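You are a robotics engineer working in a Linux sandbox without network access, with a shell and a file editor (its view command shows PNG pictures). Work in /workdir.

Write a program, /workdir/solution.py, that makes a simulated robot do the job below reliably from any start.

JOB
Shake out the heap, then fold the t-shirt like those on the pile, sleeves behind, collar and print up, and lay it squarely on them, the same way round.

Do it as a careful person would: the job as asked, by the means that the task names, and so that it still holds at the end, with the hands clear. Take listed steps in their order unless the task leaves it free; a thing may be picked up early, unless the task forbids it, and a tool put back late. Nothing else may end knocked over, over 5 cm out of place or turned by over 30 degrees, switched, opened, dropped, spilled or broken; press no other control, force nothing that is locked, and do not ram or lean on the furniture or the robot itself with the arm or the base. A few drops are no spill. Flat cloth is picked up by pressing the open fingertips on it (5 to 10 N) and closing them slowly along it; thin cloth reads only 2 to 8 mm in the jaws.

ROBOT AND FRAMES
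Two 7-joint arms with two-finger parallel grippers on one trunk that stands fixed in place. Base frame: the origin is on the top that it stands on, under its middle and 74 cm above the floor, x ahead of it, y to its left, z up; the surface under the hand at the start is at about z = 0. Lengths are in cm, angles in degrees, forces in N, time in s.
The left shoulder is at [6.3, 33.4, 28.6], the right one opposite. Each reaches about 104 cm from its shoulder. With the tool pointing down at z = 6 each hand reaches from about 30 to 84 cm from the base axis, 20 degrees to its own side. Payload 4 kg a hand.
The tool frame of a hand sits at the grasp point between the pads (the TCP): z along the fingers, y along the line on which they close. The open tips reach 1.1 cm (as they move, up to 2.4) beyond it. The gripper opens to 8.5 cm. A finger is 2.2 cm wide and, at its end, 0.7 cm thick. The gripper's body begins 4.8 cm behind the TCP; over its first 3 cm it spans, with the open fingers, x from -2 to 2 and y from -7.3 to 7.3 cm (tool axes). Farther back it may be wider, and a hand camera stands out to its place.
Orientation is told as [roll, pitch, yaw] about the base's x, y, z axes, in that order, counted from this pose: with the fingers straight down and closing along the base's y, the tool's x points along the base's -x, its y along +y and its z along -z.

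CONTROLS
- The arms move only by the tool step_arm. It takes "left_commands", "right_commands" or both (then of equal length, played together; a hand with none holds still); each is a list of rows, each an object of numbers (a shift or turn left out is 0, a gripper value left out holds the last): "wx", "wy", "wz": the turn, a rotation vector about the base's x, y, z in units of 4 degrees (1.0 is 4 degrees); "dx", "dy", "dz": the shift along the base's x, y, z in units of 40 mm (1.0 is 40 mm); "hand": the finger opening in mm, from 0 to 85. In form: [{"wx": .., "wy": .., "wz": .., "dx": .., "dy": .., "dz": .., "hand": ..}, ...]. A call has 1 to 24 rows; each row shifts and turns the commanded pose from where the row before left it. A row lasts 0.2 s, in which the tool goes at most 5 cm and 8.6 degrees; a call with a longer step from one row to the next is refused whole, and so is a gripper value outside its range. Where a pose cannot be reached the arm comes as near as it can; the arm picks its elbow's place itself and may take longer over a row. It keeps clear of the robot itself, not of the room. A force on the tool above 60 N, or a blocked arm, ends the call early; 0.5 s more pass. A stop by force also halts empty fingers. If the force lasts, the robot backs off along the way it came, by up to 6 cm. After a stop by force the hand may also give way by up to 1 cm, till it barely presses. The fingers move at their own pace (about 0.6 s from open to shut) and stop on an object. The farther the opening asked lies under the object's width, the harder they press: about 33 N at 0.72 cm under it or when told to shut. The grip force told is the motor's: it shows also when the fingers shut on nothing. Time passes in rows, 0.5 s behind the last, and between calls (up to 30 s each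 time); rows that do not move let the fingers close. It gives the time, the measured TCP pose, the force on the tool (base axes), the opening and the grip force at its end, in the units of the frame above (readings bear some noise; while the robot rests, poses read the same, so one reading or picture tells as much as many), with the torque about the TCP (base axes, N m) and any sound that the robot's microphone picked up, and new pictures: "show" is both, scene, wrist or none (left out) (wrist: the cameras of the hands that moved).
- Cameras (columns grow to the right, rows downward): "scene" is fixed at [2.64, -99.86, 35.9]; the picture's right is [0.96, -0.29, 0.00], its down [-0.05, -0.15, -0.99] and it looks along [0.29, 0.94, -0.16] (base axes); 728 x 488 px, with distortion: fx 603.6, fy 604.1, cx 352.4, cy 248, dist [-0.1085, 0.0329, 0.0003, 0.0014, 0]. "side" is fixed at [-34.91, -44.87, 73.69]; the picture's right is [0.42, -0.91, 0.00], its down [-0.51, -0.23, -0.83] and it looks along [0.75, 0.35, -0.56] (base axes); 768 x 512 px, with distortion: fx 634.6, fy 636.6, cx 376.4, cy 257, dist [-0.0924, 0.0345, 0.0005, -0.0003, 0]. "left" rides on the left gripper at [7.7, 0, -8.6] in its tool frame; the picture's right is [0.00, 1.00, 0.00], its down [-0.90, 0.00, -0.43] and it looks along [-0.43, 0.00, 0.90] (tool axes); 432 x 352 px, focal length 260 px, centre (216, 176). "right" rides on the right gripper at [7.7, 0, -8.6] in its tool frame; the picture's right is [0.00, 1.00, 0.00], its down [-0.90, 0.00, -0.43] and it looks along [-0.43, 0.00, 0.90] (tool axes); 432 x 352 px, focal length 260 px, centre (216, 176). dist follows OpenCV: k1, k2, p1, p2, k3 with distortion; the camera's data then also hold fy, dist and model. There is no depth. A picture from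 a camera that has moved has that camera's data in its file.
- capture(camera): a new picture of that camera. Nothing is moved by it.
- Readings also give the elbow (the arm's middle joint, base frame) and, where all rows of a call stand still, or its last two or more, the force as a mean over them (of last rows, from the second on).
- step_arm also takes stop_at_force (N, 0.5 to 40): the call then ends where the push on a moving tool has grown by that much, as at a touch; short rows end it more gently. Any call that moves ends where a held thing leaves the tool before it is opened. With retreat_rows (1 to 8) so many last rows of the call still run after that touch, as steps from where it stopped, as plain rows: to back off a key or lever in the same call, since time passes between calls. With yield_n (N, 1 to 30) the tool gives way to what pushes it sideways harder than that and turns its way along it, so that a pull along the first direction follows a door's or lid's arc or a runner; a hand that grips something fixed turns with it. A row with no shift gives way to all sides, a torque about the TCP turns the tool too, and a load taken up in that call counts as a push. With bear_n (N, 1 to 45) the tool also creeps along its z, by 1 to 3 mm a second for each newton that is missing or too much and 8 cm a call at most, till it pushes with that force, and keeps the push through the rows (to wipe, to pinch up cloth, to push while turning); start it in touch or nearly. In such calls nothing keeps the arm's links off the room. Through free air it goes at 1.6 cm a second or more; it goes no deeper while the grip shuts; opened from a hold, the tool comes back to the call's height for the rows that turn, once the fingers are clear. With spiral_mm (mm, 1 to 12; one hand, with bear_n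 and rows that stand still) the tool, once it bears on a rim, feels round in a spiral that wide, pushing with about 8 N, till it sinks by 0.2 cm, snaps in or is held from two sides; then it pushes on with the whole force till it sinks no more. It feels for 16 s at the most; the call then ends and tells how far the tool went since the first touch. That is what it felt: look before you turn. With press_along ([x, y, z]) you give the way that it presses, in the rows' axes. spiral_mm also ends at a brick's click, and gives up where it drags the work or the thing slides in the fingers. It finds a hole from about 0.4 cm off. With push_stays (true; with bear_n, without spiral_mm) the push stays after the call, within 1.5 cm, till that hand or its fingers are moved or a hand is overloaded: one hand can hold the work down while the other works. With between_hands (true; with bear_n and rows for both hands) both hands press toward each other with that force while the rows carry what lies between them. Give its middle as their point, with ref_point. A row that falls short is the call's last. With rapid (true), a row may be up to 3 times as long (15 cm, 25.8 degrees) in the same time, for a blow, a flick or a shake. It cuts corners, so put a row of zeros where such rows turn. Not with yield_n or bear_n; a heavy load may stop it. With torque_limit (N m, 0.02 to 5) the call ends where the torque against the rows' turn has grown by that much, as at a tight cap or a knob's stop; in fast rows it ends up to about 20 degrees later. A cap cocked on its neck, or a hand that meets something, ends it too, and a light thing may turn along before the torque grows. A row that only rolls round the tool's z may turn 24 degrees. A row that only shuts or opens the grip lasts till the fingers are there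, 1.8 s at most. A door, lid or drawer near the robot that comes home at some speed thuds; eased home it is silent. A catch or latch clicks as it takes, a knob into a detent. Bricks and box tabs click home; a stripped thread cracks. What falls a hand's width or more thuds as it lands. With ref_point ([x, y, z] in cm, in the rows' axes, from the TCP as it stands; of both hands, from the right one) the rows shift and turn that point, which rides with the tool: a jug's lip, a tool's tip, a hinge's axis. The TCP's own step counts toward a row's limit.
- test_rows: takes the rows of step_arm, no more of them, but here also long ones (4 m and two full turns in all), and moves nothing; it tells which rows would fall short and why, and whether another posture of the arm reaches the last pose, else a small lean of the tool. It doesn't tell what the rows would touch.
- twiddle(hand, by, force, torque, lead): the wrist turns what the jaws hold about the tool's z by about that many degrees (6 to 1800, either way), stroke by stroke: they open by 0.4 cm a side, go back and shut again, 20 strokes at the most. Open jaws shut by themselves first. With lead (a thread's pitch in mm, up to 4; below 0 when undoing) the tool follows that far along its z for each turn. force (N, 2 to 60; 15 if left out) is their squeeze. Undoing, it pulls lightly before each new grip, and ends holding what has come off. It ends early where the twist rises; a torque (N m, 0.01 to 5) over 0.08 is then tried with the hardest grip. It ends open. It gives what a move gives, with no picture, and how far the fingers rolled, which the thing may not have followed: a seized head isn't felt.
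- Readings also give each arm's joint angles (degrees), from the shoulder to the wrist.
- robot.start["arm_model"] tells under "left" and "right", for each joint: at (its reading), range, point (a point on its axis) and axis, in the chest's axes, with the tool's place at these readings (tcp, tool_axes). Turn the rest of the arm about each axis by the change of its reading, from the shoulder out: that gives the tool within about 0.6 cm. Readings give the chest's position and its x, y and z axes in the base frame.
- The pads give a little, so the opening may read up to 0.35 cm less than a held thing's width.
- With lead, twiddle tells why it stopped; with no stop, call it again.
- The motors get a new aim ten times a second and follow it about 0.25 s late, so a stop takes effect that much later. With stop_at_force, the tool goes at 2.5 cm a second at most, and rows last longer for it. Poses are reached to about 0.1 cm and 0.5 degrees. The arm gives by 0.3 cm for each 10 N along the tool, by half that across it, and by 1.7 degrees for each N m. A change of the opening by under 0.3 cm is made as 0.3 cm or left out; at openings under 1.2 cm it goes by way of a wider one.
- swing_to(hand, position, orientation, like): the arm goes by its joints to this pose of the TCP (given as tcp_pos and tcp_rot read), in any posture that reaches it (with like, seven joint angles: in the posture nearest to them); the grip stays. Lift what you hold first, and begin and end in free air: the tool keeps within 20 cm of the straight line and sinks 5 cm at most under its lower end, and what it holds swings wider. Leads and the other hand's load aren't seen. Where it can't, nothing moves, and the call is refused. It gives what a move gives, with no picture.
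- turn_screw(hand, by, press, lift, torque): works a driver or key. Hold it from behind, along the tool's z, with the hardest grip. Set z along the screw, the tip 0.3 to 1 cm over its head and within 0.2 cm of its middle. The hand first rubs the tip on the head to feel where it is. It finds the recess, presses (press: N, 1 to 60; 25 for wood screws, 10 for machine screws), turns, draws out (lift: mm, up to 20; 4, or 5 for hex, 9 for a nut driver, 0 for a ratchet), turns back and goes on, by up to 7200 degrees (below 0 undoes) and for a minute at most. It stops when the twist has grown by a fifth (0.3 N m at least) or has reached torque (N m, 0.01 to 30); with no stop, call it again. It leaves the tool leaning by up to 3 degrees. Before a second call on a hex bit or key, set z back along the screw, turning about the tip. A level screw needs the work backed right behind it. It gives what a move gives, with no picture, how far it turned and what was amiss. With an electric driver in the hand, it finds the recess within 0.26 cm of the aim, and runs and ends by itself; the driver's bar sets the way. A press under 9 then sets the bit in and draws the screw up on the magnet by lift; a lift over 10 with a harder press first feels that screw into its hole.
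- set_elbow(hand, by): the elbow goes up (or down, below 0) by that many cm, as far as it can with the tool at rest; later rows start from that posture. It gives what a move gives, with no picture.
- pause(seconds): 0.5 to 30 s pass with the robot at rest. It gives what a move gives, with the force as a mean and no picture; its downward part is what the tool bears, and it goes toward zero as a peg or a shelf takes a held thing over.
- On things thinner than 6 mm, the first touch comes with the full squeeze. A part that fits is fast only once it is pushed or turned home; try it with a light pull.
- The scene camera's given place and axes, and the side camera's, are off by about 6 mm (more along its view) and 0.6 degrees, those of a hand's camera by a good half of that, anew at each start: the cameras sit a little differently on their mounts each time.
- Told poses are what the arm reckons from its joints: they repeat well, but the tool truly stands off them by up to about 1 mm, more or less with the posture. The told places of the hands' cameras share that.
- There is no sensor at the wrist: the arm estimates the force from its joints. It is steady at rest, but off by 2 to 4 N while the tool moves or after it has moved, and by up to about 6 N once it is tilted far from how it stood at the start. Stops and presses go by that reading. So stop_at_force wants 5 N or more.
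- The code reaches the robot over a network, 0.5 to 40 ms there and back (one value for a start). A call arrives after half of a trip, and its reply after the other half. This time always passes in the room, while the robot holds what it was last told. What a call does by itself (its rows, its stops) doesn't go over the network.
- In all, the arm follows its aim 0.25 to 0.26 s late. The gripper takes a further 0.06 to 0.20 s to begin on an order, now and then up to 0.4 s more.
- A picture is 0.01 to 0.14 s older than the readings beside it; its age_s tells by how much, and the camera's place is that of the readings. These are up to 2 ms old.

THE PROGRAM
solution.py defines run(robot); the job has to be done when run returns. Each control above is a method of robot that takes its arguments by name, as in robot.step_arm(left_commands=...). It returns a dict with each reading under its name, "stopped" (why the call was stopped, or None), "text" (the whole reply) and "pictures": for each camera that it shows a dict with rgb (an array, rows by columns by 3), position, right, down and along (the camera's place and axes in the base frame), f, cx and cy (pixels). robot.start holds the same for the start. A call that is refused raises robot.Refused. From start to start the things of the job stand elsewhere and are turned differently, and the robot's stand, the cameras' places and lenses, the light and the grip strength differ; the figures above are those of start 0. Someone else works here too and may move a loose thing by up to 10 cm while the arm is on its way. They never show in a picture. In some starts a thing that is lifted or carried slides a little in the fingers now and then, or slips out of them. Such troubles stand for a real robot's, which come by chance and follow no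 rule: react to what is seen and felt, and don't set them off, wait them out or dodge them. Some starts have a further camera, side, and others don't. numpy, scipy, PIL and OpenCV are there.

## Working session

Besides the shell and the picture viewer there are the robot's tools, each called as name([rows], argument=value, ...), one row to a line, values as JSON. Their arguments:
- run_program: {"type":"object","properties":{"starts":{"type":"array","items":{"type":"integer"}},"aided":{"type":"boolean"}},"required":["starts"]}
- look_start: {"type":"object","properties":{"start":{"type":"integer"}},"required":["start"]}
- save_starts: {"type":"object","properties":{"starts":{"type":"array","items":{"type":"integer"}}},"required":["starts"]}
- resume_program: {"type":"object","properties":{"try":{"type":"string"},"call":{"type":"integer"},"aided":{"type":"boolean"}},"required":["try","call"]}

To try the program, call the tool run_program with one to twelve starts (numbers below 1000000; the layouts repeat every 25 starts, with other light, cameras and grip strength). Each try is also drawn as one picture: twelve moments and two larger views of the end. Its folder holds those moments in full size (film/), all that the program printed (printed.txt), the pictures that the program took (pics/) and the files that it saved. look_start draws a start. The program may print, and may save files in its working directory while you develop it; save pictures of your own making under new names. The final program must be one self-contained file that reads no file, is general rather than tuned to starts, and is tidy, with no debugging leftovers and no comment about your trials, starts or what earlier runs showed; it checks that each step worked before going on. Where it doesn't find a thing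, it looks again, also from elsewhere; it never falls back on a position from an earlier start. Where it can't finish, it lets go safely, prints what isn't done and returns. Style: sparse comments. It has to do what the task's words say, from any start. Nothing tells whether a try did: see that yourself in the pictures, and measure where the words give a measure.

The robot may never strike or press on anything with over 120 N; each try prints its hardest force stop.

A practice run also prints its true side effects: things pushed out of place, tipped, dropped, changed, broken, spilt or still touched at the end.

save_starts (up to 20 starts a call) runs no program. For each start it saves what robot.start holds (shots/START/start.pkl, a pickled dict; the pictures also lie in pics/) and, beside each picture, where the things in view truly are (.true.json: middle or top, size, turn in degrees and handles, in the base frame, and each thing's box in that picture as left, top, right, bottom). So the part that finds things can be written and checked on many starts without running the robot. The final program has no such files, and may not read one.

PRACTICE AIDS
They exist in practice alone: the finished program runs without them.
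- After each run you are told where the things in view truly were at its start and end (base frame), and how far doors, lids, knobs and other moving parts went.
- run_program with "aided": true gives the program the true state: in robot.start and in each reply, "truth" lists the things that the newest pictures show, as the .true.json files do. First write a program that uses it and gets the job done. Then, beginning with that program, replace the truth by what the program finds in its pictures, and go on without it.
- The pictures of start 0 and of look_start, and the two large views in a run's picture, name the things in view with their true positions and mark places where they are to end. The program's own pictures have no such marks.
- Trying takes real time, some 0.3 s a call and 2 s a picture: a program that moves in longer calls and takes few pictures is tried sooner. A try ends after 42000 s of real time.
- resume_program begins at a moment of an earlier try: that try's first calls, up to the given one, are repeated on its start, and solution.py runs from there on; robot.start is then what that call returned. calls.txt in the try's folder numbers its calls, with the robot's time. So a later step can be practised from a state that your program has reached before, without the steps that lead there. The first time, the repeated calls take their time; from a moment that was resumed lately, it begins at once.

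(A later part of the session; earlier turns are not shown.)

```bash
cd /workdir; cat src/e_look.py src/f_plan.py src/g_hands.py
```

```text
class Eyes:
    """Takes the hand cameras to where they see something."""

    def __init__(self, rig):
        self.rig, self.room = rig, rig.room

    def view(self, camera):
        poses = {h: self.rig.now(h) for h in HANDS}
        return View(self.rig.picture(camera), self.room, poses, camera if camera in HANDS else None)

    def stations(self, hand, points, height, slant):
        """Poses that see the points, those first whose line of sight has the slant asked for."""
        leans = range(-36, 37, 6)
        options = np.array(list(itertools.product(range(0, 360, 15), leans, leans, (0, 6, 12), (-0.33, -0.22, -0.1))))
        poses = np.c_[np.zeros((len(options), 3)), options[:, :3]]
        axes, target = tool_axes(poses), (points.min(0) + points.max(0)) / 2
        sight = np.einsum("nij,nj->ni", axes, CAMERA_AXES[2] + options[:, 4:] * CAMERA_AXES[1])
        sight /= np.linalg.norm(sight, axis=1)[:, None]
        eye = target + sight * ((height - options[:, 3] - target[2]) / np.minimum(sight[:, 2], -0.1))[:, None]
        poses[:, :3] = eye - axes @ CAMERA_AT
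        x, y, z = np.einsum("kj,nij,npi->knp", CAMERA_AXES, axes, points - eye[:, None], optimize=True)
        x, y = x / z, y / z
        missed = (np.abs(x) > 0.8) | (y < -0.65) | behind_fingers(x, y)
        cost = 40 * np.linalg.norm(sight[:, :2] - slant, axis=1) + 0.3 * options[:, 3] + 45 * missed.mean(1)
        near = np.argsort(cost)[:4000]
        poses, cost = poses[near], cost[near]
        room, _, q = self.room.alone(hand, poses)
        present = self.room.arms[hand].joints(self.rig.now(hand))[0]
        cost += 0.02 * np.abs(q - present).max(1) + 0.08 * np.abs(q[:, 3]) + 2 * np.maximum(3 - room, 0)
        order = [i for i in np.argsort(cost) if room[i] > 0.5 and abs(q[i, 3]) < 60]
        return [(cost[i], hand, poses[i]) for i in order[:40:8]]

    def look_at(self, points, height=57.0, slant=(0.0, 0.0), hands=HANDS):
        options = [s for h in hands for s in self.stations(h, np.atleast_2d(points), height, slant)]
        for _, hand, station in sorted(options, key=lambda s: s[0]):
            try:
                self.rig.bring({hand: station}, 85)
            except Trouble:
                continue
            self.rig.settle()
            return self.view(hand)
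        raise Trouble("no place to look from")

    def pile_at(self, near):
        """Looks at a place from three sides and measures the pile, if it is there."""
        hand = min(HANDS, key=lambda h: np.linalg.norm(near - self.room.arms[h].shoulder[:2]))
        out = unit(near - self.room.arms[hand].shoulder[:2])
        views = [self.look_at(at(near, 4), 48, hands=[hand])]
        chart = Chart(views, self.room.table, 4.0)
        parts = [b for b in chart.blobs(chart.cloth, 60) if np.linalg.norm(chart.middle(b) - near) < 20]
        if not parts or chart.area(parts[0] & chart.sun) < 15:
            return None
        near = chart.middle(parts[0])
        views += [self.look_at(at(near, 4), 42, s * across(out), [hand]) for s in (-0.3, 0.3)]
        return read_pile(views, self.room.table, near)

    def search(self, inspect, ignore=None):
        """Inspects the teal things in sight, then the parts of the table that aren't, till something is found."""
        table, tried = self.room.table, []
        views = [self.view(camera) for camera in self.rig.robot.start["pictures"]]
        for _ in range(10):
            chart = Chart(views, table, 3.0)
            wanted = chart.on_table & (ignore.distance(chart.xy) > 0 if ignore else True)
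            parts = sorted(chart.blobs(chart.cloth & wanted, 30), key=lambda b: 0 if ignore else -(b & chart.sun).sum())
            places = [chart.middle(b) for b in parts]
            unseen = ndimage.distance_transform_edt((chart.count == 0) & wanted) * chart.CELL
            if unseen.max() > 4:
                places.append(chart.place(np.unravel_index(unseen.argmax(), unseen.shape)))
            places += [table.world([-u, -v]) for v in (60, 100, 20) for u in (60, 25)]
            near = next((p for p in places if all(np.linalg.norm(p - t) > 10 for t in tried)), None)
            if near is None:
                break
            tried.append(near)
            try:
                found = inspect(near)
            except Trouble:
                continue
            if found:
                return found
            views += [self.view(h) for h in HANDS]
        return None

    def shirt_at(self, places, z=0.4):
        """The outline of the loose shirt at about these places, from as many views as it takes to see all round it."""
        places, pile = np.atleast_2d(places), self.room.pile
        near, views = places.mean(0), []
        height = np.clip(28 + 1.2 * np.linalg.norm(places - near, axis=1).max(), 46, 57)
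        for slant in ((0, 0), (0, 0), (0, 0.25), (0, -0.25), (0.25, 0)):
            views.append(self.look_at(np.c_[places, np.zeros(len(places))], height, slant))
            chart = Chart(views, self.room.table, z)
            parts = chart.blobs(chart.cloth & ~chart.behind(pile), 40)
            parts = [b for b in parts if pile.distance(chart.middle(b)) > 3 or np.linalg.norm(chart.middle(b) - near) < 10]
            if not parts:
                return None
            unseen = ndimage.binary_dilation(parts[0], iterations=2) & (chart.count == 0) & chart.on_table
            if unseen.sum() < 25:
                break
            places = chart.xy[ndimage.binary_dilation(unseen, iterations=12)]
            places = places[::len(places) // 20]
        return Shape(chart, parts[0])

    def confirm(self, shape, hands):
        """Checks from close by that the cloth still lies as it did."""
        for hand in hands:
            chart = Chart([self.view(hand)], self.room.table, shape.chart.z)
            near = np.linalg.norm(chart.xy - self.rig.now(hand)[:2], axis=-1) < 9
            near &= (chart.count > 0) & ~chart.behind(self.room.pile)
            missing = near & ~chart.cloth & (shape.depth > 1.2)
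            extra = near & chart.cloth & (shape.depth < -1.2 - 0.6 * (shape.area < 600))
            if chart.area(missing) > 6 or chart.area(extra) > 25:
                raise Trouble("the shirt has been moved")


# ---------------------------------------------------------------- planning

PINCH_Z = 2.7
HOVER = 10.0
EASE = 1.5


def lifted(poses, by):
    return np.asarray(poses) + [0, 0, by, 0, 0, 0]


def track(frame, closing, *points):
    """Poses from points (u, v, z, lean toward the closing bearing) of a frame; closing counts from its u."""
    points = np.array([np.r_[p, 0][:4] for p in points], float)
    angle = frame.angle + closing
    return np.c_[frame.world(points[:, :2]), points[:, 2], np.full(len(points), angle + 90),
                 points[:, 3:] * heading(angle)]


def held_line(*stations):
    """Two tracks from stations (middle, bearing that the cloth faces, width, height) of a line between the hands."""
    return [np.array([pose(middle + side * width / 2 * heading(angle + 90), z, angle + 90)
                      for middle, angle, width, z in stations]) for side in (1, -1)]


def arc(frame, closing, start, end, rise, low=PINCH_Z, lean=0.0):
    """A track that turns a point of the cloth over, from start to end (u, v)."""
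    start, end = np.array(start, float), np.array(end, float)
    turn = np.radians([0, 30, 60, 90, 120, 150, 180])
    share = (1 - np.cos(turn)) / 2
    return track(frame, closing, *[(*(start + s * (end - start)), PINCH_Z + rise * np.sin(t) + s * (low - PINCH_Z), lean * s)
                                   for s, t in zip(share, turn)])


class Planner:
    """Chooses the hands for one or two tracks, and how they turn and lean along them."""

    LEANS = np.array(list(itertools.product((-30, -15, 0, 15, 30), (-45, -30, -15, 0, 15, 30, 45))), float)

    def __init__(self, room):
        self.room = room

    @staticmethod
    def shortage(room):
        return np.maximum(2.5 - room, 0) ** 2 + 60 * np.maximum(-room, 0) + 30 * (room < 0)

    def leaned(self, hand, poses, turn, pinched, leans=LEANS):
        """Each pose with each lean: poses, costs, balls. Both fingertips must be level where they pinch."""
        poses = np.repeat(poses[..., None, :], len(leans), -2)
        poses[..., 3] += turn
        side = np.moveaxis(heading(poses[..., 3]), 0, -1)
        poses[..., 4:] += leans[:, :1] * side + leans[:, 1:] * side[..., ::-1] * [-1, 1]
        room, balls, q = self.room.alone(hand, poses.reshape(-1, 6))
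        cost = (self.shortage(room) + (q[:, 3] / 45) ** 2).reshape(poses.shape[:-1]) + leans ** 2 @ [1 / 350, 1 / 1100]
        if pinched:
            cost[..., 0, :] += 1e3 * (leans[:, 1] != 0) + (leans[:, 0] / 15) ** 2
        return poses, cost, balls.reshape(*cost.shape, -1, 3)

    def rough(self, tracks):
        """A quick cost for each of many pairs of tracks."""
        cost = [np.min([self.leaned(h, tracks, turn, False, self.LEANS[3::7])[1].min(-1).sum(-1) for turn in (0, 180)], 0)
                for h in HANDS]
        return (cost[0] + cost[1][:, ::-1]).min(1)

    def smoothest(self, cost):
        """The cheapest sequence of leans; cost has an axis for the steps and one for each hand."""
        change = ((self.LEANS[:, None] - self.LEANS) ** 2).sum(-1) / 300
        change = np.where(change > 3.1, 1e4, change)
        totals = [cost[0]]
        for step in cost[1:]:
            total = totals[-1]
            for _ in range(total.ndim):
                total = (np.moveaxis(total, 0, -1)[..., None] + change).min(-2)
            totals.append(total + step)
        path, extra = [], 0
        for total in totals[::-1]:
            path.append(np.unravel_index((total + extra).argmin(), total.shape))
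            extra = sum(np.ix_(*change[list(path[-1])]))
        return totals[-1].min(), np.transpose(path[::-1])

    def plan(self, tracks, hands=None, turns=(0, 20, -20), held=None, pinched=False):
        """Gives the cost and the ways (hand -> poses), which are None if there is no room.

        With held (hand -> pose) the tracks go on from a grip that is already closed.
        """
        best = (np.inf, None)
        tracks = [np.vstack([lifted(t[0], 0 if held else HOVER), t, lifted(t[-1], HOVER * (t[-1, 2] < 15))]) for t in tracks]
        for order in [hands] if hands else itertools.permutations(HANDS, len(tracks)):
            choices = []
            for hand, way in zip(order, tracks):
                angles = [wrap(held[hand][3] - way[0, 3])] if held else [t + flip for t in turns for flip in (0, 180)]
                options = [self.leaned(hand, way, a, pinched or not held) for a in angles]
                extra = [0 if held else (wrap(2 * a) / 30) ** 2 for a in angles]
                options = [(p, c + e, b) for (p, c, b), e in zip(options, extra)]
                choices.append(sorted(options, key=lambda o: o[1].min(1).sum())[:3])
            for choice in itertools.product(*choices):
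                if sum(c.min(1).sum() for _, c, _ in choice) >= min(best[0], 400):
                    continue
                cost = choice[0][1].copy()
                if len(choice) == 2:
                    (_, first, a), (_, second, b) = choice
                    cost = first[:, :, None] + second[:, None]
                    for k, (i, j) in enumerate(zip(first < 300, second < 300)):
                        if i.any() and j.any():
                            cost[k][np.ix_(i, j)] += self.shortage(self.room.apart(a[k, i], b[k, j]))
                cost[1] += cost[0]
                cost[-2] += cost[-1]
                total, picks = self.smoothest(cost[1:-1])
                ways = {h: o[0][1 + np.arange(len(i)), i] for h, o, i in zip(order, choice, picks)}
                whole = {h: np.vstack([lifted(w[0], 0 if held else HOVER), w]) for h, w in ways.items()}
                if total < min(best[0], 900) and self.room.spare(in_rows(whole)) > -0.9:
                    best = (total, ways)
        return best


# ---------------------------------------------------------------- handling cloth

class Hands:
    """Pinches, carries and lets go."""

    def __init__(self, rig, eyes):
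        self.rig, self.eyes = rig, eyes

    def approach(self, ways, shape, opening=35):
        self.rig.bring({h: np.vstack([lifted(w[0], HOVER), w]) for h, w in in_rows(ways).items()}, opening)
        self.eyes.confirm(shape, ways)

    def pinch(self, ways, force=7):
        self.rig.follow({h: w[0] for h, w in ways.items()}, step=4)
        press = dict(bear_n=force, press_along=[0, 0, -1]) if force else {}
        self.rig.play({h: [{}, {}, {"hand": 0}] for h in ways}, **press)
        self.check(ways)

    def check(self, hands):
        for hand in hands:
            if self.rig.width(hand) < 0.06:
                raise Trouble(f"the {hand} hand holds nothing")

    def carry(self, ways, part=slice(1, None), step=4.8):
        self.rig.follow({h: w[part] for h, w in ways.items()}, step)

    def stretch(self, most):
        """Draws the hands apart till the cloth is taut, and eases it again."""
        left, right = (self.rig.now(h)[:2] for h in HANDS)
        gain = (most - np.linalg.norm(left - right)) / 2
        out = {h: s * np.r_[unit(left - right), 0, 0, 0, 0] for h, s in zip(HANDS, (1, -1))}
        if gain > 0.5:
            ways = in_rows({h: [self.rig.now(h), self.rig.now(h) + gain * d] for h, d in out.items()}, 1.0)
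            if self.rig.play({h: self.rig.rows(w) for h, w in ways.items()}, stop_at_force=7):
                self.rig.follow({h: self.rig.now(h) - EASE * d for h, d in out.items()})

    def shake(self):
        rows = [{"dz": z} for z in (-1.8, 0, 1.8, 0)] * 2
        self.rig.play({h: rows for h in HANDS}, rapid=True)

    def release(self, hands, opening=30, away=(0.0, 0.0)):
        self.rig.play({h: [{"hand": opening}] for h in hands})
        self.rig.follow({h: [lifted(self.rig.now(h), z) + np.r_[away, 0, 0, 0, 0] for z in (3, HOVER)] for h in hands})

    def let_go(self):
        """Sets down whatever the hands hold, opens them and lifts them clear."""
        rig = self.rig
        rig.settle()
        holding = [h for h in HANDS if rig.holds(h)]
        drop = min([rig.now(h)[2] - 6 for h in holding], default=0)
        for drop in np.arange(drop, 2, -4):
            ways = in_rows({h: [rig.now(h), lifted(rig.now(h), -drop * (h in holding))] for h in HANDS}, 2.0)
            if rig.room.spare(ways) > -1.5:
                rig.play({h: rig.rows(ways[h]) for h in holding}, stop_at_force=10)
                break
        shut = [h for h in HANDS if rig.width(h) < 2.5 or h in holding]
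        if shut:
            rig.play({h: [{"hand": max(35, 10 * rig.width(h) + 20)}] for h in shut})
        low = [h for h in HANDS if rig.now(h)[2] < 12]
        if low:
            rig.follow({h: lifted(rig.now(h), 14 - rig.now(h)[2]) for h in low})
```

```bash
cd /workdir; cat src/h_job.py src/z_dev.py dev/v1.py build.sh
```

```text
# ---------------------------------------------------------------- the moves, as tracks

SLEEVE_GRIP = (14.6, 16.2)
HEM_GRIP = 1.7
HEM_TO = 19.0
EDGE_GRIP, EDGE_OPENING, EDGE_LEAN, EDGE_END = 1.5, 60, 0.0, 3.0


def line_of(p, q, frame):
    """The middle of two pinches, the bearing across them, that bearing turned to the frame's, and their distance."""
    angle = bearing(p - q) - 90
    return (p + q) / 2, angle, angle + wrap(frame.angle - angle), np.linalg.norm(p - q)


def hem_tracks(p, q, inward, frame):
    """Lifts the shirt by its hem till it hangs free, and draws it down onto the frame; p ends on the frame's left."""
    middle, start, end, span = line_of(p, q, frame)
    peeled, top = middle + 8 * inward, frame.world((25.5, 0))
    down = [(frame.world((u, 0)), end, span + 1.5, z) for u, z in ((25.5, 47), (11.5, 34), (-3.5, 19), (-15.5, 7), (-20.5, 3))]
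    return held_line((middle, start, span, PINCH_Z), (peeled, start, span + 1.5, 16),
                     ((peeled + top) / 2, (start + end) / 2, span + 1.5, 34), *down)


def drape(frame, angle, span):
    return [(frame.world((u, 0)), angle, span, z) for u, z in ((-15, 37), (0, 21), (17, 3.5))]


def tip_tracks(p, q, frame, widest):
    """Lifts the shirt by two tips, spreads it in the air and draws it down onto the frame."""
    middle, start, end, span = line_of(p, q, frame)
    top = frame.world((-15, 0))
    return held_line((middle, start, span, PINCH_Z), (middle, start, span, 14), ((middle + top) / 2, (start + end) / 2, span, 28),
                     (top, end, span, 37), *drape(frame, end, max(widest, span)))


def side_tracks(frame, side, half, grips):
    """Turns a side in; the grips (u, v) at the hem and the sleeve are given as for the left side."""
    return [arc(frame, -90 * side, (u, side * v), (u, side * (2 * line - v)), 0.8 * (v - line), 3.3, 25)
            for (u, v), line in zip(grips, (half - 0.7, half - 0.1))]


def hem_fold_tracks(frame, grips, half):
    return [arc(frame, 0, (u, v), (HEM_TO - HEM_GRIP, np.sign(v) * (half - 2.4)), 15, 4.5, 20) for u, v in grips]


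def pick_track(frame, height):
    """Peels the folded shirt up by its fold; the frame is on the fold's middle."""
    return track(frame, 0, (EDGE_GRIP, 0, 4), (7, 0, 14), (14, 0, height))


def place_track(pile, height):
    end = -pile.length / 2 + EDGE_END
    return track(pile, 180, (14, 0, height), (13, 0, pile.top + 24), (3, 0, pile.top + 14.5, EDGE_LEAN / 2),
                 (end, 0, pile.top + 4.5, EDGE_LEAN))


class Places:
    """Knows the frames in which a shirt can be spread, folded and taken away."""

    def __init__(self, room, planner):
        self.room, self.planner, self.known = room, planner, {}
        self.half = room.pile.width / 2
        ground = along(mirrored([(-23, 0), (-23, 17), (3, 17), (5, 21), (12, 22), (19, 14), (23, 5), (23, 0)]), 4)
        frames = [Frame((x, y), a) for x in range(22, 56, 3) for y in range(-24, 25, 3) for a in range(0, 360, 15)]
        xy = np.array([f.world(ground) for f in frames])
        free = np.minimum(room.around(np.dstack([xy, np.zeros(xy.shape[:2])])), room.pile.distance(xy))
        free = np.minimum(free, room.table.inside(xy) - 2).min(1)
        self.frames = [f for f, gap in zip(frames, free) if gap > 0]
        self.costs = 2 * np.maximum(3 - free[free > 0], 0) ** 2
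        self.pile = room.pile
        tracks = [self.moves(Frame((0, 0), 0))[move] for move in (1, 2, 3)]
        for pair in np.array(tracks)[:, :, [0, -1]]:
            self.costs += planner.rough(np.array([f.carry(pair) for f in self.frames]))
            keep = np.argsort(self.costs)[:max(60, (self.costs < 150).sum())]
            self.frames, self.costs = [self.frames[i] for i in keep], self.costs[keep]

    def moves(self, frame):
        p, q = frame.world([(-12, 14.7), (-12, -14.7)])
        return [hem_tracks(p, q, frame.u, frame),
                *(side_tracks(frame, s, self.half, [(-20, 14.8), SLEEVE_GRIP]) for s in (1, -1)),
                hem_fold_tracks(frame, [(-20, s * (self.half - 2)) for s in (1, -1)], self.half)]

    def cost(self, frame):
        """The cost of all moves in a frame; infinite if there is no room for one of them."""
        if frame not in self.known:
            total = 0
            for tracks in self.moves(frame)[::-1]:
                total += self.planner.plan(tracks)[0] if total < np.inf else 0
            self.known[frame] = total
        return self.known[frame]

    def best(self, options):
        """The cheapest of options (cost, bearing, frame -> tracks) in any frame: the frame and the ways, or None."""
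        centres, angles = np.array([f.centre for f in self.frames]), np.array([f.angle for f in self.frames])
        costs = np.array([self.costs + extra + (wrap(angles - angle) / 14) ** 2 for extra, angle, _ in options])
        found = []
        for _ in range(40):
            k, i = np.unravel_index(costs.argmin(), costs.shape)
            if len(found) == 3 or costs[k, i] == np.inf:
                break
            frame, (extra, angle, tracks) = self.frames[i], options[k]
            cost, ways = self.planner.plan(tracks(frame)) if self.cost(frame) < np.inf else (np.inf, None)
            if ways:
                found.append((cost + self.cost(frame) + extra + (wrap(frame.angle - angle) / 14) ** 2, i, k, frame, ways))
            near = (np.linalg.norm(centres - frame.centre, axis=1) < 5) * 10.0 + 4
            costs[k] += near * (np.abs(wrap(angles - frame.angle)) < 10) * (0.3 if ways else 1)
            costs[k, i] = np.inf
        return min(found)[3:] if found else None


# ---------------------------------------------------------------- the job

class Job:
    """Looks, tells how far the shirt has come, and makes the next move."""

    def __init__(self, robot):
        self.room = Room(robot.start, find_table(list(robot.start["pictures"].values())))
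        self.rig = Rig(robot, self.room)
        self.eyes, self.planner = Eyes(self.rig), Planner(self.room)
        self.hands = Hands(self.rig, self.eyes)
        self.places = self.expected = self.frame = None
        self.folded, self.halved = frozenset(), False
        self.history = []

    def repeats(self, move):
        """How often this move was made since the last move of another kind."""
        return len(list(itertools.takewhile(move.__eq__, self.history[::-1])))

    def plan(self, tracks, **options):
        ways = self.planner.plan(tracks, **options)[1]
        if ways is None:
            raise Trouble("no room for the arms")
        return ways

    def expect(self, frame, points=mirrored(PATTERN)):
        self.expected = frame.world(np.array(points) * 1.05)

    def find_pile(self):
        known = self.room.pile
        pile = (known and self.eyes.pile_at(known.centre)) or self.eyes.search(self.eyes.pile_at)
        if pile is None:
            raise Trouble("the pile was not found")
        self.room.pile = pile
        if self.places is None or np.linalg.norm(pile.centre - self.places.pile.centre) > 2:
            self.places = Places(self.room, self.planner)

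    def find_shirt(self):
        shape = self.expected is not None and self.eyes.shirt_at(self.expected, 1.5 if self.halved else 0.4)
        shape = shape or self.eyes.search(self.eyes.shirt_at, self.room.pile)
        if shape is None:
            raise Trouble("the shirt was not found")
        self.expected = shape.outline[::len(shape.outline) // 16]
        return shape

    def spread(self, shape):
        """The flat or partly folded shirt that the outline shows, or None."""
        half = self.room.pile.width / 2
        guesses = [(Frame(f.world((HALF_LENGTH, 0)), f.angle), frozenset()) for _, f, _ in shape.hems()[:2]]
        if self.frame:
            for folded in {self.folded, self.folded | {1}, self.folded | {-1}}:
                middle = self.frame.world((0, -3.8 * sum(folded)))
                guesses += [(self.frame, folded), (Frame(self.frame.centre + shape.centre - middle, self.frame.angle), folded)]
        spreads = [s for s in (Spread(shape, *guess, half) for guess in guesses) if s.good]
        return min(spreads, key=lambda s: s.misfit, default=None)

    def step(self):
        """Makes one move; tells whether the job is done."""
        if self.places is None:
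            self.find_pile()
        shape = self.find_shirt()
        if self.halved and self.is_halved(shape):
            return self.stack(shape)
        spread = self.spread(shape)
        self.halved = False
        self.frame, self.folded = (spread.frame, spread.folded) if spread else (None, frozenset())
        face_up = shape.chart.area(shape.sun) > 25
        if spread is None:
            self.unfold(shape, face_up)
        elif not self.folded and (face_up or self.places.cost(self.frame) == np.inf):
            hem = Frame(self.frame.world((-HALF_LENGTH, 0)), self.frame.angle)
            self.lay_by_hem(shape, hem, 2 * HALF_WIDTH, face_up) or self.unfold(shape, face_up)
        elif len(self.folded) < 2:
            self.fold_side(shape, -1 if 1 in self.folded else 1)
        else:
            side = max(spread.sides, key=lambda s: spread.sides[s].max())
            if spread.sides[side].max() > 1.8 and self.repeats("tuck") < 3:
                self.tuck(shape, side)
            else:
                self.fold_hem(shape)
        return False

    def unfold(self, shape, face_up):
        """Takes the hem if it shows, else the two outermost tips; draws the shirt into reach where need be."""
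        hems = [h for h in shape.hems() if h[0] < 4.2 and self.repeats("hem") < 3]
        if hems and self.lay_by_hem(shape, *hems[0][1:], face_up):
            return
        peaks, turn = shape.corners(30)
        pairs = list(itertools.combinations(peaks, 2))
        doubt = 0.04 * min(self.repeats("tips"), 4)
        worth = [np.linalg.norm(shape.outline[i] - shape.outline[j]) * self.rig.random.normal(1, doubt)
                 + 0.02 * (turn[i] + turn[j]) for i, j in pairs]
        for k in np.argsort(worth)[::-1][:1 + 3 * self.repeats("draw")]:
            if self.shake_out(shape, *map(shape.tip, pairs[k])):
                return
        self.draw(shape)

    def shake_out(self, shape, p, q):
        table = self.room.table
        p, q = sorted((p, q), key=lambda xy: table.local(xy)[1])
        if self.planner.plan([t[:2] for t in tip_tracks(p, q, table, 0)])[1] is None:
            return False
        found = self.places.best([(extra, bearing(a - b) - 90, lambda f, a=a, b=b: tip_tracks(a, b, f, 44))
                                  for extra, a, b in ((0, p, q), (150, q, p))])
        if found is None:
            return False
        frame, ways = found
        self.history.append("tips")
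        self.hands.approach(ways, shape)
        self.hands.pinch(ways)
        self.expect(frame, mirrored([(-17, 18), (18, 24)]))
        self.hands.carry(ways, slice(1, 4))
        self.hands.stretch(44)
        self.hands.shake()
        held = {h: self.rig.now(h) for h in sorted(HANDS, key=lambda h: -frame.local(self.rig.now(h))[1])}
        span = np.linalg.norm(held["left"][:2] - held["right"][:2])
        down = self.planner.plan(held_line(*drape(frame, frame.angle, span)), hands=tuple(held), held=held)[1]
        self.hands.carry(down or {h: w[4:] for h, w in ways.items()}, slice(0, None))
        self.hands.release(ways)
        return True

    def lay_by_hem(self, shape, hem, width, flip):
        corners = []
        for side in (1, -1):
            corner = hem.world((3, side * (width / 2 - 2)))
            corner = shape.inset(corner, side * hem.v, 1.5)
            corners.append(shape.inset(corner, -hem.u, 1.3 + 0.3 * self.repeats("hem")))
        p, q = corners[::-1] if flip else corners
        if self.planner.plan([t[:2] for t in hem_tracks(p, q, hem.u, hem)])[1] is None:
            return False
        found = self.places.best([(0, bearing(p - q) - 90, lambda f: hem_tracks(p, q, hem.u, f))])
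        if found is None:
            return False
        frame, ways = found
        self.history.append("hem")
        self.hands.approach(ways, shape)
        self.hands.pinch(ways)
        self.expect(frame)
        self.hands.carry(ways, slice(1, 4))
        self.hands.carry(ways, slice(4, None))
        self.hands.release(ways)
        return True

    def draw(self, shape):
        """Draws the shirt over the table to the working place: a heap by its top, anything flatter by its front edge."""
        self.history.append("draw")
        shift = np.mean([f.centre for f in self.places.frames[:20]], 0) - shape.centre
        if np.linalg.norm(shift) < 6:
            shift = 10 * heading(self.rig.random.uniform(0, 360))
        heap = shape.area < 450 and self.repeats("draw") < 2
        peaks = sorted(shape.corners(25)[0], key=lambda i: -shape.outline[i] @ shift)
        for grip in [shape.centre] * heap + [shape.tip(i) for i in peaks] + [shape.centre]:
            top = heap and grip is shape.centre
            low, high = (6, 9) if top else (PINCH_Z, 5)
            line = track(Frame(grip, bearing(shift)), 0, (0, 0, low),
                         *[(s * np.linalg.norm(shift), 0, high) for s in (0.1, 0.5, 0.9)], (np.linalg.norm(shift), 0, low))
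            ways = self.planner.plan([line], turns=(0, 30, -30, 60, -60, 90))[1]
            if ways:
                self.hands.approach(ways, shape, 70 if top else 35)
                self.hands.pinch(ways, 0 if top else 7)
                self.expected = self.expected + shift
                self.hands.carry(ways)
                self.hands.release(ways, 70 if top else 35)
                return
        raise Trouble("the shirt is out of reach")

    def turn_over(self, shape, tracks, step):
        ways = self.plan(tracks)
        self.hands.approach(ways, shape)
        self.hands.pinch(ways)
        self.hands.carry(ways, step=step)
        self.hands.release(ways)

    def fold_side(self, shape, side):
        frame, move = self.frame, f"side {side}"
        deeper = 0.3 * min(self.repeats(move), 2)
        corner = shape.inset(frame.world((-19, side * 13)), -frame.u, 1.9)
        corner = shape.inset(corner, side * frame.v, 1.2 + deeper)
        sleeve = shape.inset(frame.world(np.multiply(SLEEVE_GRIP, (1, side))), frame.u, 1.6 + deeper)
        self.history.append(move)
        self.turn_over(shape, side_tracks(frame, side, self.room.pile.width / 2, frame.local([corner, sleeve]) * [1, side]), 3)

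    def tuck(self, shape, side):
        """Turns in a sleeve that sticks out of the folded side."""
        self.history.append("tuck")
        frame, half = self.frame, self.room.pile.width / 2
        u, v = max(frame.local(shape.outline) * [1, side], key=lambda uv: uv[1]) - [0, 1.2]
        self.turn_over(shape, [arc(frame, -90 * side, (u, side * v), (u, side * min(2 * half - v - 3, half - 4)), 4, 4.0, 20)], 3)

    def fold_hem(self, shape):
        frame, half = self.frame, self.room.pile.width / 2
        corners = [shape.inset(frame.world((-18, s * (half - 2))), s * frame.v, 2.0) for s in (1, -1)]
        corners = [shape.inset(c, -frame.u, HEM_GRIP + 0.3 * min(self.repeats("half"), 2)) for c in corners]
        self.history.append("half")
        self.halved = True
        self.turn_over(shape, hem_fold_tracks(frame, frame.local(corners), half), 3.5)
        self.expect(frame, mirrored([(-2, half + 1), (22, half + 1)]))

    def is_halved(self, shape):
        pile = self.room.pile
        self.box, (length, width) = box_of(shape.chart.xy[shape.mask], self.frame.angle)
        return abs(length - pile.length) < 3.5 and abs(width - pile.width) < 3.5 and shape.area > 0.8 * length * width

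    def stack(self, shape):
        """Carries the folded shirt by its fold and lays it face up on the pile."""
        self.history.append("stack")
        self.find_pile()
        pile, rig = self.room.pile, self.rig
        fold = Frame(shape.inset(self.box.world((-9, 0)), -self.box.u, 0), self.box.angle)
        hand, pick, over, place = self.plan_stacking(fold, pile)
        self.hands.approach({hand: np.vstack([pick, over, place])}, shape, EDGE_OPENING)
        self.hands.pinch({hand: pick})
        self.hands.carry({hand: pick})
        rig.follow({hand: over}, 4)
        self.hands.check([hand])
        rig.follow({hand: place[1:]}, 3)
        self.hands.release([hand], 50, -pile.u * 1.0)
        return True

    def plan_stacking(self, fold, pile):
        options = []
        for hand, flip, height in itertools.product(HANDS, (0, 180), (31, 38)):
            tracks = pick_track(fold, height), place_track(pile, height)
            (cost, pick), (more, place) = (self.planner.plan([t], hands=(hand,), held={hand: t[0] + [0, 0, 0, flip, 0, 0]},
                                                             pinched=t is tracks[0]) for t in tracks)
            if pick and place:
                options.append((cost + more + height / 3, len(options), hand, pick[hand], place[hand]))
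        for _, _, hand, pick, place in sorted(options):
            other = self.rig.rest(OTHER[hand], np.vstack([pick, place]))
            over = self.rig.route(hand, pick[-1], place[0], other, pick[-1, 2], loaded=True)
            if over is not None:
                return hand, pick, over, place
        raise Trouble("no way to the pile")


def run(robot):
    job, trouble = Job(robot), None
    for hand in HANDS:
        job.rig.raise_elbow(hand)
    for _ in range(MOST_MOVES):
        try:
            if job.step():
                return
        except (Trouble, robot.Refused) as error:
            trouble = error
            job.hands.let_go()
    print(f"Not done: the shirt is not folded and on the pile ({trouble}).")


MOST_MOVES = 30


# ---- development only
import os, sys, time, pickle, traceback
INRUN = 'runs' in os.getcwd()
LOG = open('log.txt', 'w', buffering=1) if INRUN else sys.stdout
START = int(os.getcwd().split('start')[-1].split('_')[0]) if INRUN and 'start' in os.getcwd() else 0
T0 = time.time()
np.set_printoptions(precision=1, suppress=True, linewidth=200)
def log(*a): LOG.write(' '.join(map(str, a)) + '\n')
class Spy:
    def __init__(s, robot): s.r = robot; s.start = robot.start; s.Refused = robot.Refused; s.n = 0; s.truth = {}; s.note(robot.start)
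    def note(s, r):
        for t in r.get('truth') or []:
            if 'own_corners' in t: s.truth = t
    def __getattr__(s, name):
        def call(**kw):
            r = getattr(s.r, name)(**kw); s.n += 1; s.note(r)
            who = [f.name for f in traceback.extract_stack()[:-1] if f.name not in ('play', 'follow', 'call', '<module>')][-3:]
            if 'left_tcp_pos' in r and name != 'capture':
                n = max([len(v) for v in kw.values() if isinstance(v, list)] + [0])
                hs = [h for h in HANDS if h + '_commands' in kw or kw.get('hand') == h]
                log(f"#{s.n} [{time.time()-T0:.0f}s t={r['t']:.1f}] {name}/{n} {'>'.join(who)} {r['stopped'] or ''} " + ' | '.join(
                    f"{h[0]} {np.round(r[h+'_tcp_pos'],1).tolist()} F{r[h+'_force']} w{r[h+'_width']}/{r[h+'_finger_force']} q{np.round(r[h+'_joint angles']).astype(int).tolist()}" for h in hs))
            else: log(f"#{s.n} {name} {kw.get('camera','')} {'>'.join(who)}")
            return r
        return call
def dump(name, obj): pickle.dump(obj, open(name + '.pkl', 'wb'))
_View_init = View.__init__
VIEWS = []
def _view_init(self, pic, room, poses, own=None):
    _View_init(self, pic, room, poses, own)
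    self.id = len(VIEWS); VIEWS.append(1)
    if INRUN:
        q = {k: v for k, v in pic.items() if k != 'rgb'}
        dump(f'v{self.id:03d}', (q, cv2.imencode('.png', pic['rgb'])[1], poses, own, (room.table.centre, room.table.angle)))
View.__init__ = _view_init
def _wrap(cls, name, after):
    f = getattr(cls, name)
    def g(self, *a, **k):
        r = f(self, *a, **k); after(self, r, *a); return r
    g.__name__ = name; setattr(cls, name, g)
LOOKS = []
def _looked(job, s):
    t = job.rig.robot.truth; n = len(LOOKS); LOOKS.append(1)
    log('LOOK', n, f'area {s.area:.0f} sun {s.chart.area(s.sun):.0f} at', s.centre, 'views', len(s.chart.views), 'hems', [round(float(h[0]), 1) for h in s.hems()[:2]], 'open', t.get('lies_open'), 'top', t.get('top_z'))
    if INRUN: dump(f'look_{n}', (s.chart.views[0].id, t, s.centre)); dump(f'shape_{n}', (s.outline, [v.id for v in s.chart.views], len(job.history)))
def _sp(job, s, *a):
    if s: log('SPREAD', sorted(s.folded), s.frame.centre, round(s.frame.angle), f'misfit {s.misfit:.2f} missing {s.missing:.1f} beyond {s.beyond:.1f} hem {s.hem.min():.1f}..{s.hem.max():.1f} sides', [np.percentile(v, [0, 50, 100]).round(1).tolist() for v in s.sides.values()])
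def _ap(hands, r, ways, *a):
    log('MOVE', JOB[0].history[-1], {h[0]: (w[0, :4].round(1).tolist(), w[-1, :3].round(1).tolist()) for h, w in ways.items()})
    if INRUN: dump(f'move_{len(LOOKS)-1}', (JOB[0].history[-1], ways))
JOB = []
_wrap(Job, 'find_shirt', _looked); _wrap(Job, 'spread', _sp); _wrap(Hands, 'approach', _ap)
_wrap(Job, '__init__', lambda j, r, *a: (JOB.append(j), log('TABLE', j.room.table.centre, j.room.table.angle)))
_wrap(Job, 'find_pile', lambda j, r: (log('PILE', j.room.pile.centre, np.array([j.room.pile.angle, j.room.pile.length, j.room.pile.width, j.room.pile.top])), INRUN and dump('pile', vars(j.room.pile))))
_wrap(Places, 'best', lambda p, r, *a: log('FRAME', r and (r[0].centre, r[0].angle, round(p.cost(r[0])))))
_step = Job.step
def _logged_step(job):
    try: return _step(job)
    except (Trouble, job.rig.robot.Refused) as e:
        log('TROUBLE', e, '<', '<'.join(f.name for f in traceback.extract_tb(e.__traceback__)[:1:-1] if f.name != 'g')); raise
Job.step = _logged_step
_run = run
def run(robot):
    robot = Spy(robot)
    try: _run(robot)
    except Exception: log('CRASH', traceback.format_exc()); raise
    log('HISTORY', JOB[0].history)
    after(JOB[0])
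def after(job):
    pile = job.room.pile
    for k, sl in enumerate([(0, 0), .55 * pile.v, .55 * pile.u]):
        try: v = job.eyes.look_at(at(pile.centre, 5), 45 - 5 * (k > 0), sl)
        except Trouble: continue
        log('END', v.id, job.rig.robot.truth)
        if INRUN: dump(f'look_e{k}', (v.id, job.rig.robot.truth, pile.centre))
_K=[200,201,202,203,204,205,207,208,210,213,215,219]
_i=_K.index(START) if START in _K else 0
SLEEVE_GRIP=[(15.3,15.2),(14.6,16.2),(14.0,17.0)][_i%3]
EDGE_GRIP,EDGE_OPENING,EDGE_LEAN=[(1.5,60,0),(1.5,60,30),(2.2,70,0),(1.2,50,30)][_i%4]
MOST_MOVES=10
log('VARIANT',SLEEVE_GRIP,EDGE_GRIP,EDGE_OPENING,EDGE_LEAN)
#!/bin/bash
cd /workdir; cat src/[a-y]_*.py src/z_dev.py "$@" > solution.py; python3 -m py_compile solution.py; date
```

```bash
cd /workdir; cat dev/tile.py dev/story.py dev/sheet.py dev/views.py dev/load.py dev/fake.py dev/fakeall.sh; python3 dev/story.py 15; ls runs | tail -30; ls runs/015_start200 | head -100
```

```text
# tile.py RUN half px cols start:tag,tag ... : top views with outline, planned pinches and truth
exec(open('/workdir/dev/sheet.py').read().split("if __name__")[0])
a=sys.argv;r=float(a[2]);s=float(a[3]);ims=[]
for item in a[5:]:
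    n,tags=item.split(':');d=f'/workdir/runs/{int(a[1]):03d}_start{n}'
    tags=[os.path.basename(f)[5:-4] for f in sorted(glob.glob(d+'/look_*.pkl'),key=os.path.getmtime)] if tags=='*' else tags.split(',')
    for tag in tags:
        if not os.path.exists(f'{d}/look_{tag}.pkl'): continue
        i,t,c=pickle.load(open(f'{d}/look_{tag}.pkl','rb'));ang=0;z=.4
        if tag[0]=='e': pl=pickle.load(open(d+'/pile.pkl','rb'));ang=pl['angle'];z=6.5
        pic=getview(d,i)[0];im=top(pic,c,r,s,z,ang);F=Frame(c,ang)
        im=np.clip(im*(205/max(np.percentile(im,97),1)),0,255).astype('u1')
        px=lambda P:((r-F.local(np.atleast_2d(P))[:,::-1])*s).astype('i4')
        if tag[0]=='e': cv2.polylines(im,[px(F.world(mirrored([(-11.45,9.45),(11.45,9.45)])))],True,(0,0,255),1)
        for k,p in enumerate(t.get('own_corners',[])+[t.get('neck',[0,0,0])]): cv2.circle(im,tuple(map(int,px(p[:2])[0])),2,[(0,0,255),(255,0,255),(0,255,255)][k//2],-1)
        name=''
        if os.path.exists(f'{d}/move_{tag}.pkl'):
            name,w=pickle.load(open(f'{d}/move_{tag}.pkl','rb'))
            for k in w.values(): e=heading(k[0,3]+90)*1.75;cv2.polylines(im,[px([k[0,:2]-e,k[0,:2]+e])],False,(255,255,255),2)
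        cv2.putText(im,f'{n}:{tag} {name}',(2,13),0,.45,(0,0,255),1);ims.append(im)
mont(ims,'/workdir/dev/a.png',int(a[4]),ims[0].shape[1])
# story.py RUN [starts]: one line per look
import sys,glob,re
for d in sorted(glob.glob(f'/workdir/runs/{int(sys.argv[1]):03d}_start*'),key=lambda d:int(d.split('start')[-1].split('_')[0])):
    n=d.split('start')[-1]
    if len(sys.argv)>2 and n not in sys.argv[2].split(','): continue
    o=[]
    for l in open(d+'/log.txt'):
        if l.startswith('LOOK'): m=re.match(r'LOOK (\d+) area (\d+) sun (\d+)',l);o.append(f' |{m[1]}:A{m[2]}'+(f'/s{m[3]}' if int(m[3])>3 else ''))
        elif l.startswith('SPREAD'): o.append(' S'+re.match(r'SPREAD (\[[^]]*\])',l)[1].replace(' ',''))
        elif l.startswith('MOVE'): o.append(' '+l[5:l.index('{')].strip().replace(' ',''))
        elif l.startswith('FRAME'): m=re.findall(r'-?\d+',l.replace('.0','').replace('64',''));o.append(' F'+(','.join(m[:3]) if m else 'none'))
        elif l.startswith('TROUBLE'): o.append(' !'+l[8:].split('<')[0].strip().replace('the shirt has been ','').replace('the ','')[:60])
        elif l.startswith('CRASH'): o.append(' CRASH')
        elif l.startswith('#') and 'stopped' in l and 'stretch' not in l: o.append(' ['+l.split()[0]+' stop]')
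    print(n+''.join(o))
# sheet.py RUN tags(comma) [half-size cm] [px per cm] [cols] [starts]: top views at the looks
exec(open('/workdir/dev/load.py').read())
def getview(d,i):
    q,png,poses,own,tb=pickle.load(open(f'{d}/v{i:03d}.pkl','rb'));q['rgb']=cv2.imdecode(png,1);return q,poses,own,tb
def top(pic,c,r,s,z=0.4,ang=0):
    g=np.arange(r,-r,-1/s);P=Frame(c,ang).world(np.stack(np.meshgrid(g,g,indexing='ij'),-1))
    return np.nan_to_num(sample(pic,pic['rgb'].astype('f4'),np.dstack([P,np.full(P.shape[:2],z)])))[...,::-1].astype('u1').copy()
def dirs(run): return sorted(glob.glob(f'/workdir/runs/{int(run):03d}_start*'),key=lambda d:int(d.split('start')[-1]))
if __name__=='__main__':
    a=sys.argv;r=float(a[3]) if len(a)>3 else 30;s=float(a[4]) if len(a)>4 else 4;ims=[]
    for d in dirs(a[1]):
        if len(a)>6 and d.split('start')[-1] not in a[6].split(','): continue
        for tag in a[2].split(','):
            f=f'{d}/look_{tag}.pkl'
            if not os.path.exists(f): continue
            i,t,c=pickle.load(open(f,'rb'));im=top(getview(d,i)[0],c,r,s)
            im=np.clip(im*(200/max(np.percentile(im,97),1)),0,255).astype('u1')
            for k,p in enumerate(t.get('own_corners',[])+[t.get('neck',[0,0,0])]): cv2.circle(im,(int((r-p[1]+c[1])*s),int((r-p[0]+c[0])*s)),2,[(0,0,255),(255,0,255),(0,255,255)][k//2],-1)
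            cv2.putText(im,d.split('start')[-1]+':'+tag,(2,14),0,.5,(0,0,255),1);ims.append(im)
    mont(ims,'/workdir/dev/a.png',int(a[5]) if len(a)>5 else 6,ims[0].shape[1])
exec(open('/workdir/dev/sheet.py').read().split("if __name__")[0])
_ST={}
def view(d,i):
    q,poses,own,tb=getview(d,i);n=int(d.split('start')[-1].split('_')[0])%25
    if n not in _ST: _ST[n]=pickle.load(open(f'/workdir/shots/{n}/start.pkl','rb'))
    T=Table(*tb);return View(q,Room(_ST[n],T),poses,own),T
def shape_of(d,tag,z=0.4):
    i,t,c=pickle.load(open(f'{d}/look_{tag}.pkl','rb'));v,T=view(d,i);ch=Chart([v],T,z)
    b=min(ch.blobs(ch.cloth,100),key=lambda b:np.linalg.norm(ch.middle(b)-c));return Shape(ch,b),t,v
import pickle,time,sys,json,glob,os
for f in sorted(glob.glob('/workdir/src/[a-y]_*.py')): exec(compile(open(f).read(),f,'exec'))
sys.path.insert(0,'/workdir/dev');from mont import mont
np.set_printoptions(precision=1, suppress=True, linewidth=200)
TB=pickle.load(open('/workdir/dev/tables.pkl','rb'))
def layout(i):
    s=pickle.load(open(f'/workdir/shots/{i}/start.pkl','rb'));T=Table(*TB[i]);room=Room(s,T)
    pile=Pile((-22,-14),-45,21,17.6,4.);heap=None
    f=f'/workdir/runs/010_start{i}/layout.pkl'
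    if os.path.exists(f): pile=Pile(*pickle.load(open(f,'rb'))[2])
    for f in glob.glob(f'/workdir/shots/{i}/pics/*.true.json'):
        for t in json.load(open(f))['things']:
            if 'folded' in t['name'] and t['centre'][2]>3: pile=Pile(t['centre'],t['yaw']+90,21,17.6,4.)
            if 'own_corners' in t: heap=t
    room.pile=pile
    return s,room,heap
# dry run without the simulator: python3 dev/fake.py START [v]
import sys,pickle,json,glob,numpy as np
N=int(sys.argv[1]);src=open('/workdir/solution.py').read().replace("if INRUN and 'start' in os.getcwd() else 0",f"if 0 else {N}").replace("def dump(name, obj): pickle","def dump(name, obj): return\ndef dump2(name, obj): pickle")
exec(compile(src,'solution.py','exec'))
if len(sys.argv)<3:
    _log=log
    def log(*a):
        if not str(a[0]).startswith('#'): _log(*a)
def disc(c,r): return np.array(c)+r*heading(np.arange(0,360,15)).T
class Fake:
    class Refused(Exception): pass
    def __init__(s):
        s.start=pickle.load(open(f'/workdir/shots/{N%25}/start.pkl','rb'));s.s=dict(s.start);s.s['stopped']=None;s.n=0
        T=[t for f in glob.glob(f'/workdir/shots/{N%25}/pics/*.true.json') for t in json.load(open(f))['things'] if 'own_corners' in t][0]
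        c=np.array(T['own_corners'])[2:,:2];s.F=Frame(c.mean(0),bearing(c[0]-c[1])+90);s.poly=[(0,12.3),(6,7),(9.5,0),(8,-9),(0,-12.3),(-6,-6),(-8,2),(-5,9)]
        f=f'/workdir/runs/010_start{N%25}/layout.pkl';s.pile=Pile(*pickle.load(open(f,'rb'))[2]) if os.path.exists(f) else Pile((-20,-15),-45,21,18,4);s.folded=set();s.seam=False;s.stacked=False
    def step_arm(s,**kw):
        for h in HANDS:
            rows=kw.get(h+'_commands',[]);assert len(rows)<=24
            for r in rows:
                d=np.array([r.get(k,0) for k in('dx','dy','dz')])*4;w=np.array([r.get(k,0) for k in('wx','wy','wz')])*4
                assert kw.get('rapid') or (np.linalg.norm(d)<=5 and np.linalg.norm(w)<=8.6),(d,w)
                s.s[h+'_tcp_pos']=list(s.s[h+'_tcp_pos']+d);s.s[h+'_tcp_rot']=list((Rotation.from_rotvec(w,degrees=True)*Rotation.from_euler('xyz',s.s[h+'_tcp_rot'],degrees=True)).as_euler('xyz',degrees=True))
                if 'hand' in r: s.s[h+'_width']=max(r['hand']/10,.3);s.s[h+'_finger_force']=30*(r['hand']==0)
        return dict(s.s)
    def pause(s,**k): return dict(s.s)
    set_elbow=swing_to=pause
    def capture(s,camera):
        if camera not in HANDS: return {'pictures':s.start['pictures']}
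        R=Rotation.from_euler('xyz',s.s[camera+'_tcp_rot'],degrees=True).as_matrix()@DOWN_POSE
        p=dict(position=s.s[camera+'_tcp_pos']+R@CAMERA_AT,right=R@CAMERA_AXES[0],down=R@CAMERA_AXES[1],along=R@CAMERA_AXES[2],f=260,cx=216,cy=176)
        im=np.full((352,432,3),140,'u1');y,x=np.mgrid[:352,:432];d=((x-216)/260)[...,None]*p['right']+((y-176)/260)[...,None]*p['down']+p['along']
        def fill(F,o,z,col):
            uv=F.local(p['position']+d*((z-p['position'][2])/np.minimum(d[...,2:],-1e-3)));m=np.zeros((800,800),'u1');cv2.fillPoly(m,[(np.array(o)*10+400).astype('i4')],1)
            im[cv2.remap(m,(uv[...,0]*10+400).astype('f4'),(uv[...,1]*10+400).astype('f4'),0)>0]=col
        if not s.stacked: fill(s.F,s.poly,.4,(60,140,140))
        if s.seam: fill(s.F,mirrored([(-11.2,15.5),(-10.9,15.5)]),.4,(40,100,100))
        z=7 if s.stacked else 4;fill(s.pile,mirrored([(-10.5,8.8),(10.5,8.8)]),z,(60,140,140));fill(s.pile,disc((-4,0),3),z,(230,190,50));p['rgb']=im
        return {'pictures':{camera:p}}
FK=Fake();LAST=[0]
_wrap(Job,'expect',lambda j,r,f,*a:LAST.__setitem__(0,f))
def _rel(hands,r,ways,*a):
    j=JOB[0];m=j.history[-1];s=FK;s.seam=False
    if m=='draw': s.F=Frame(j.rig.now(list(ways)[0])[:2],s.F.angle)
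    if m=='tips': s.F=LAST[0];s.poly=mirrored([(-13,16),(11,16),(17,23.5)]);s.seam=True
    if m=='hem': s.F=LAST[0];s.folded=set()
    if m.startswith('side'): s.folded.add(int(m[5:]))
    if m=='hem' or m.startswith('side'): s.poly=np.vstack([(np.array([(-21.7,9.2),(20,9.2),NECK,(19.8,0)] if k in s.folded else PATTERN[:3]+[(10,20),(14.5,18)]+PATTERN[4:])*[1,k])[::k] for k in(1,-1)])
    if m=='half': s.poly=mirrored([(-.5,9.2),(20,9.2),NECK,(19.8,0)])
    if m=='stack': s.stacked=True
_wrap(Hands,'release',_rel);MOST_MOVES=12;after=lambda j:0
run(FK);print(N,f'{time.time()-T0:.0f}s')
cd /workdir; mkdir -p dev/fk; (seq ${1:-0} ${2:-24}) | OPENBLAS_NUM_THREADS=1 xargs -P2 -I{} sh -c 'python3 dev/fake.py {} > dev/fk/{}.txt 2>&1'
for i in $(seq ${1:-0} ${2:-24}); do echo "$i $(grep FRAME dev/fk/$i.txt | tail -1 | sed 's/FRAME (array//') $(grep HISTORY dev/fk/$i.txt | tr -d "',[]" | sed 's/HISTORY//;s/side /s/g') $(grep TROUBLE dev/fk/$i.txt | sort | uniq -c | cut -c6-90 | tr '\n' ' ') $(tail -1 dev/fk/$i.txt | cut -c1-80)"; done
200 |0:A295 F40,-3,210 tips |1:A949/s12 F40,-3,210 hem |2:A1416 S[] side1 |3:A1093 S[1] side-1 |4:A722 S[-1,1] half |5:A370 stack
201 |0:A320 F28,0,285 tips |1:A954/s21 CRASH
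202 |0:A308 draw |1:A305 F37,12,135 tips |2:A944/s4 F37,12,135 !moved |3:A919/s5 F37,12,135 !moved |4:A937/s4 F37,12,135 hem |5:A1400 S[] side1 |6:A1092 S[1] side-1 |7:A799 S[-1,1] !moved |8:A759 S[-1,1] half |9:A390 stack
203 |0:A300 draw |1:A299 F37,9,135 tips |2:A930/s13 F34,6,120 hem |3:A1390 S[] side1 |4:A1106 S[1] side-1 |5:A714 F34,6,195 tips |6:A672 F34,6,195 tips |7:A829/s16 F31,0,75 tips |8:A1154/s37 F37,3,240 hem |9:A1426 S[] side1
204 |0:A293 F31,-3,255 tips |1:A936/s18 F31,-3,255 hem |2:A1371 S[] F31,-3,255 hem |3:A1346 S[] F31,-3,255 hem |4:A1310 F31,-3,270 tips |5:A810 F31,0,285 hem |6:A1250/s43 F31,-3,270 tips |7:A978/s32 F31,-3,270 tips |8:A1005/s36 F31,-3,270 tips |9:A1114 F31,-3,255 hem
205 |0:A310 draw |1:A327 F40,-3,210 tips |2:A475 F40,-3,210 tips |3:A481 F40,-3,210 tips |4:A492 F40,-3,210 tips |5:A514 F40,-3,210 tips |6:A984/s15 F40,-3,210 hem |7:A1378 S[] side1 |8:A1038 S[1] side-1 |9:A698 F37,9,120 tips
207 |0:A302 F28,-3,270 tips |1:A423/s59 F37,-6,165 tips |2:A1017/s4 F37,0,150 hem |3:A1441 S[] side1 |4:A1049 S[1] !moved |5:A1039 S[1] !moved |6:A1045 S[1] side-1 |7:A705 S[-1,1] half |8:A358 stack
208 |0:A310 draw |1:A318 F40,9,135 !moved |2:A321 F40,9,135 !moved |3:A320 F37,12,210 tips |4:A688/s12 F40,6,210 tips |5:A1045 F40,6,210 hem |6:A1315 S[] side1 |7:A1129 S[1] side-1 |8:A768 S[-1,1] half |9:A382 stack
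210 |0:A302 F31,-6,165 tips |1:A983/s14 F37,-9,150 hem |2:A1404 S[] side1 |3:A1072 S[1] !moved |4:A1040 F31,-6,165 tips [#87 stop] |5:A443 draw |6:A463/s20 F31,-6,165 tips |7:A873 F37,-9,150 tips |8:A815 F37,-9,150 tips |9:A1021/s34 F37,-9,150 tips
213 |0:A305 draw |1:A349 F28,3,285 tips |2:A541 F28,3,285 tips |3:A447 F28,3,285 tips |4:A450 F28,3,285 tips |5:A963/s15 F28,3,285 hem |6:A1398 S[] F34,3,300 !moved |7:A1384 S[] F34,3,300 !moved |8:A1383 S[] F31,3,285 hem |9:A1357 S[] F34,3,300 hem
215 |0:A306 F31,-6,255 !moved |1:A302 F31,-6,255 tips |2:A997 F31,-6,255 hem |3:A1348 S[] F31,-6,255 tips |4:A891 F31,-6,255 tips |5:A880 F31,-6,255 tips |6:A875 F37,-9,150 hem |7:A1286/s43 F31,-6,255 !moved |8:A1298/s39 F31,-6,255 tips |9:A996/s37 F31,-6,255 tips [#171 stop] !stopped in row 12 (left hand): arm was blocked (upper arm on
219 |0:A313 draw |1:A315 F37,6,150 !moved |2:A299 F37,6,150 !moved |3:A299 F34,6,195 !moved |4:A315 F37,6,150 !moved |5:A300 F37,6,150 !moved |6:A300 F37,3,210 !moved |7:A317 F37,6,150 !moved |8:A300 F34,6,195 !moved |9:A300 F34,6,195 !moved
013_start450
013_start475
013_start500
013_start525
013_start550
013_start575
014_start112
014_start113
014_start114
014_start115
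014_start116
014_start117
014_start118
014_start119
014_start120
014_start121
014_start122
014_start123
015_start200
015_start201
015_start202
015_start203
015_start204
015_start205
015_start207
015_start208
015_start210
015_start213
015_start215
015_start219
calls.txt
film
film.png
log.txt
look_0.pkl
look_1.pkl
look_2.pkl
look_3.pkl
look_4.pkl
look_5.pkl
look_e0.pkl
look_e1.pkl
look_e2.pkl
move_0.pkl
move_1.pkl
move_2.pkl
move_3.pkl
move_4.pkl
move_5.pkl
pics
pile.pkl
printed.txt
shape_0.pkl
shape_1.pkl
shape_2.pkl
shape_3.pkl
shape_4.pkl
shape_5.pkl
solution.py
v000.pkl
v001.pkl
v002.pkl
v003.pkl
v004.pkl
v005.pkl
v006.pkl
v007.pkl
v008.pkl
v009.pkl
v010.pkl
v011.pkl
v012.pkl
v013.pkl
v014.pkl
v015.pkl
v016.pkl
v017.pkl
v018.pkl
v019.pkl
v020.pkl
v021.pkl
v022.pkl
v023.pkl
v024.pkl
v025.pkl
v026.pkl
v027.pkl
v028.pkl
v029.pkl
v030.pkl
v031.pkl
v032.pkl
v033.pkl
v034.pkl
```

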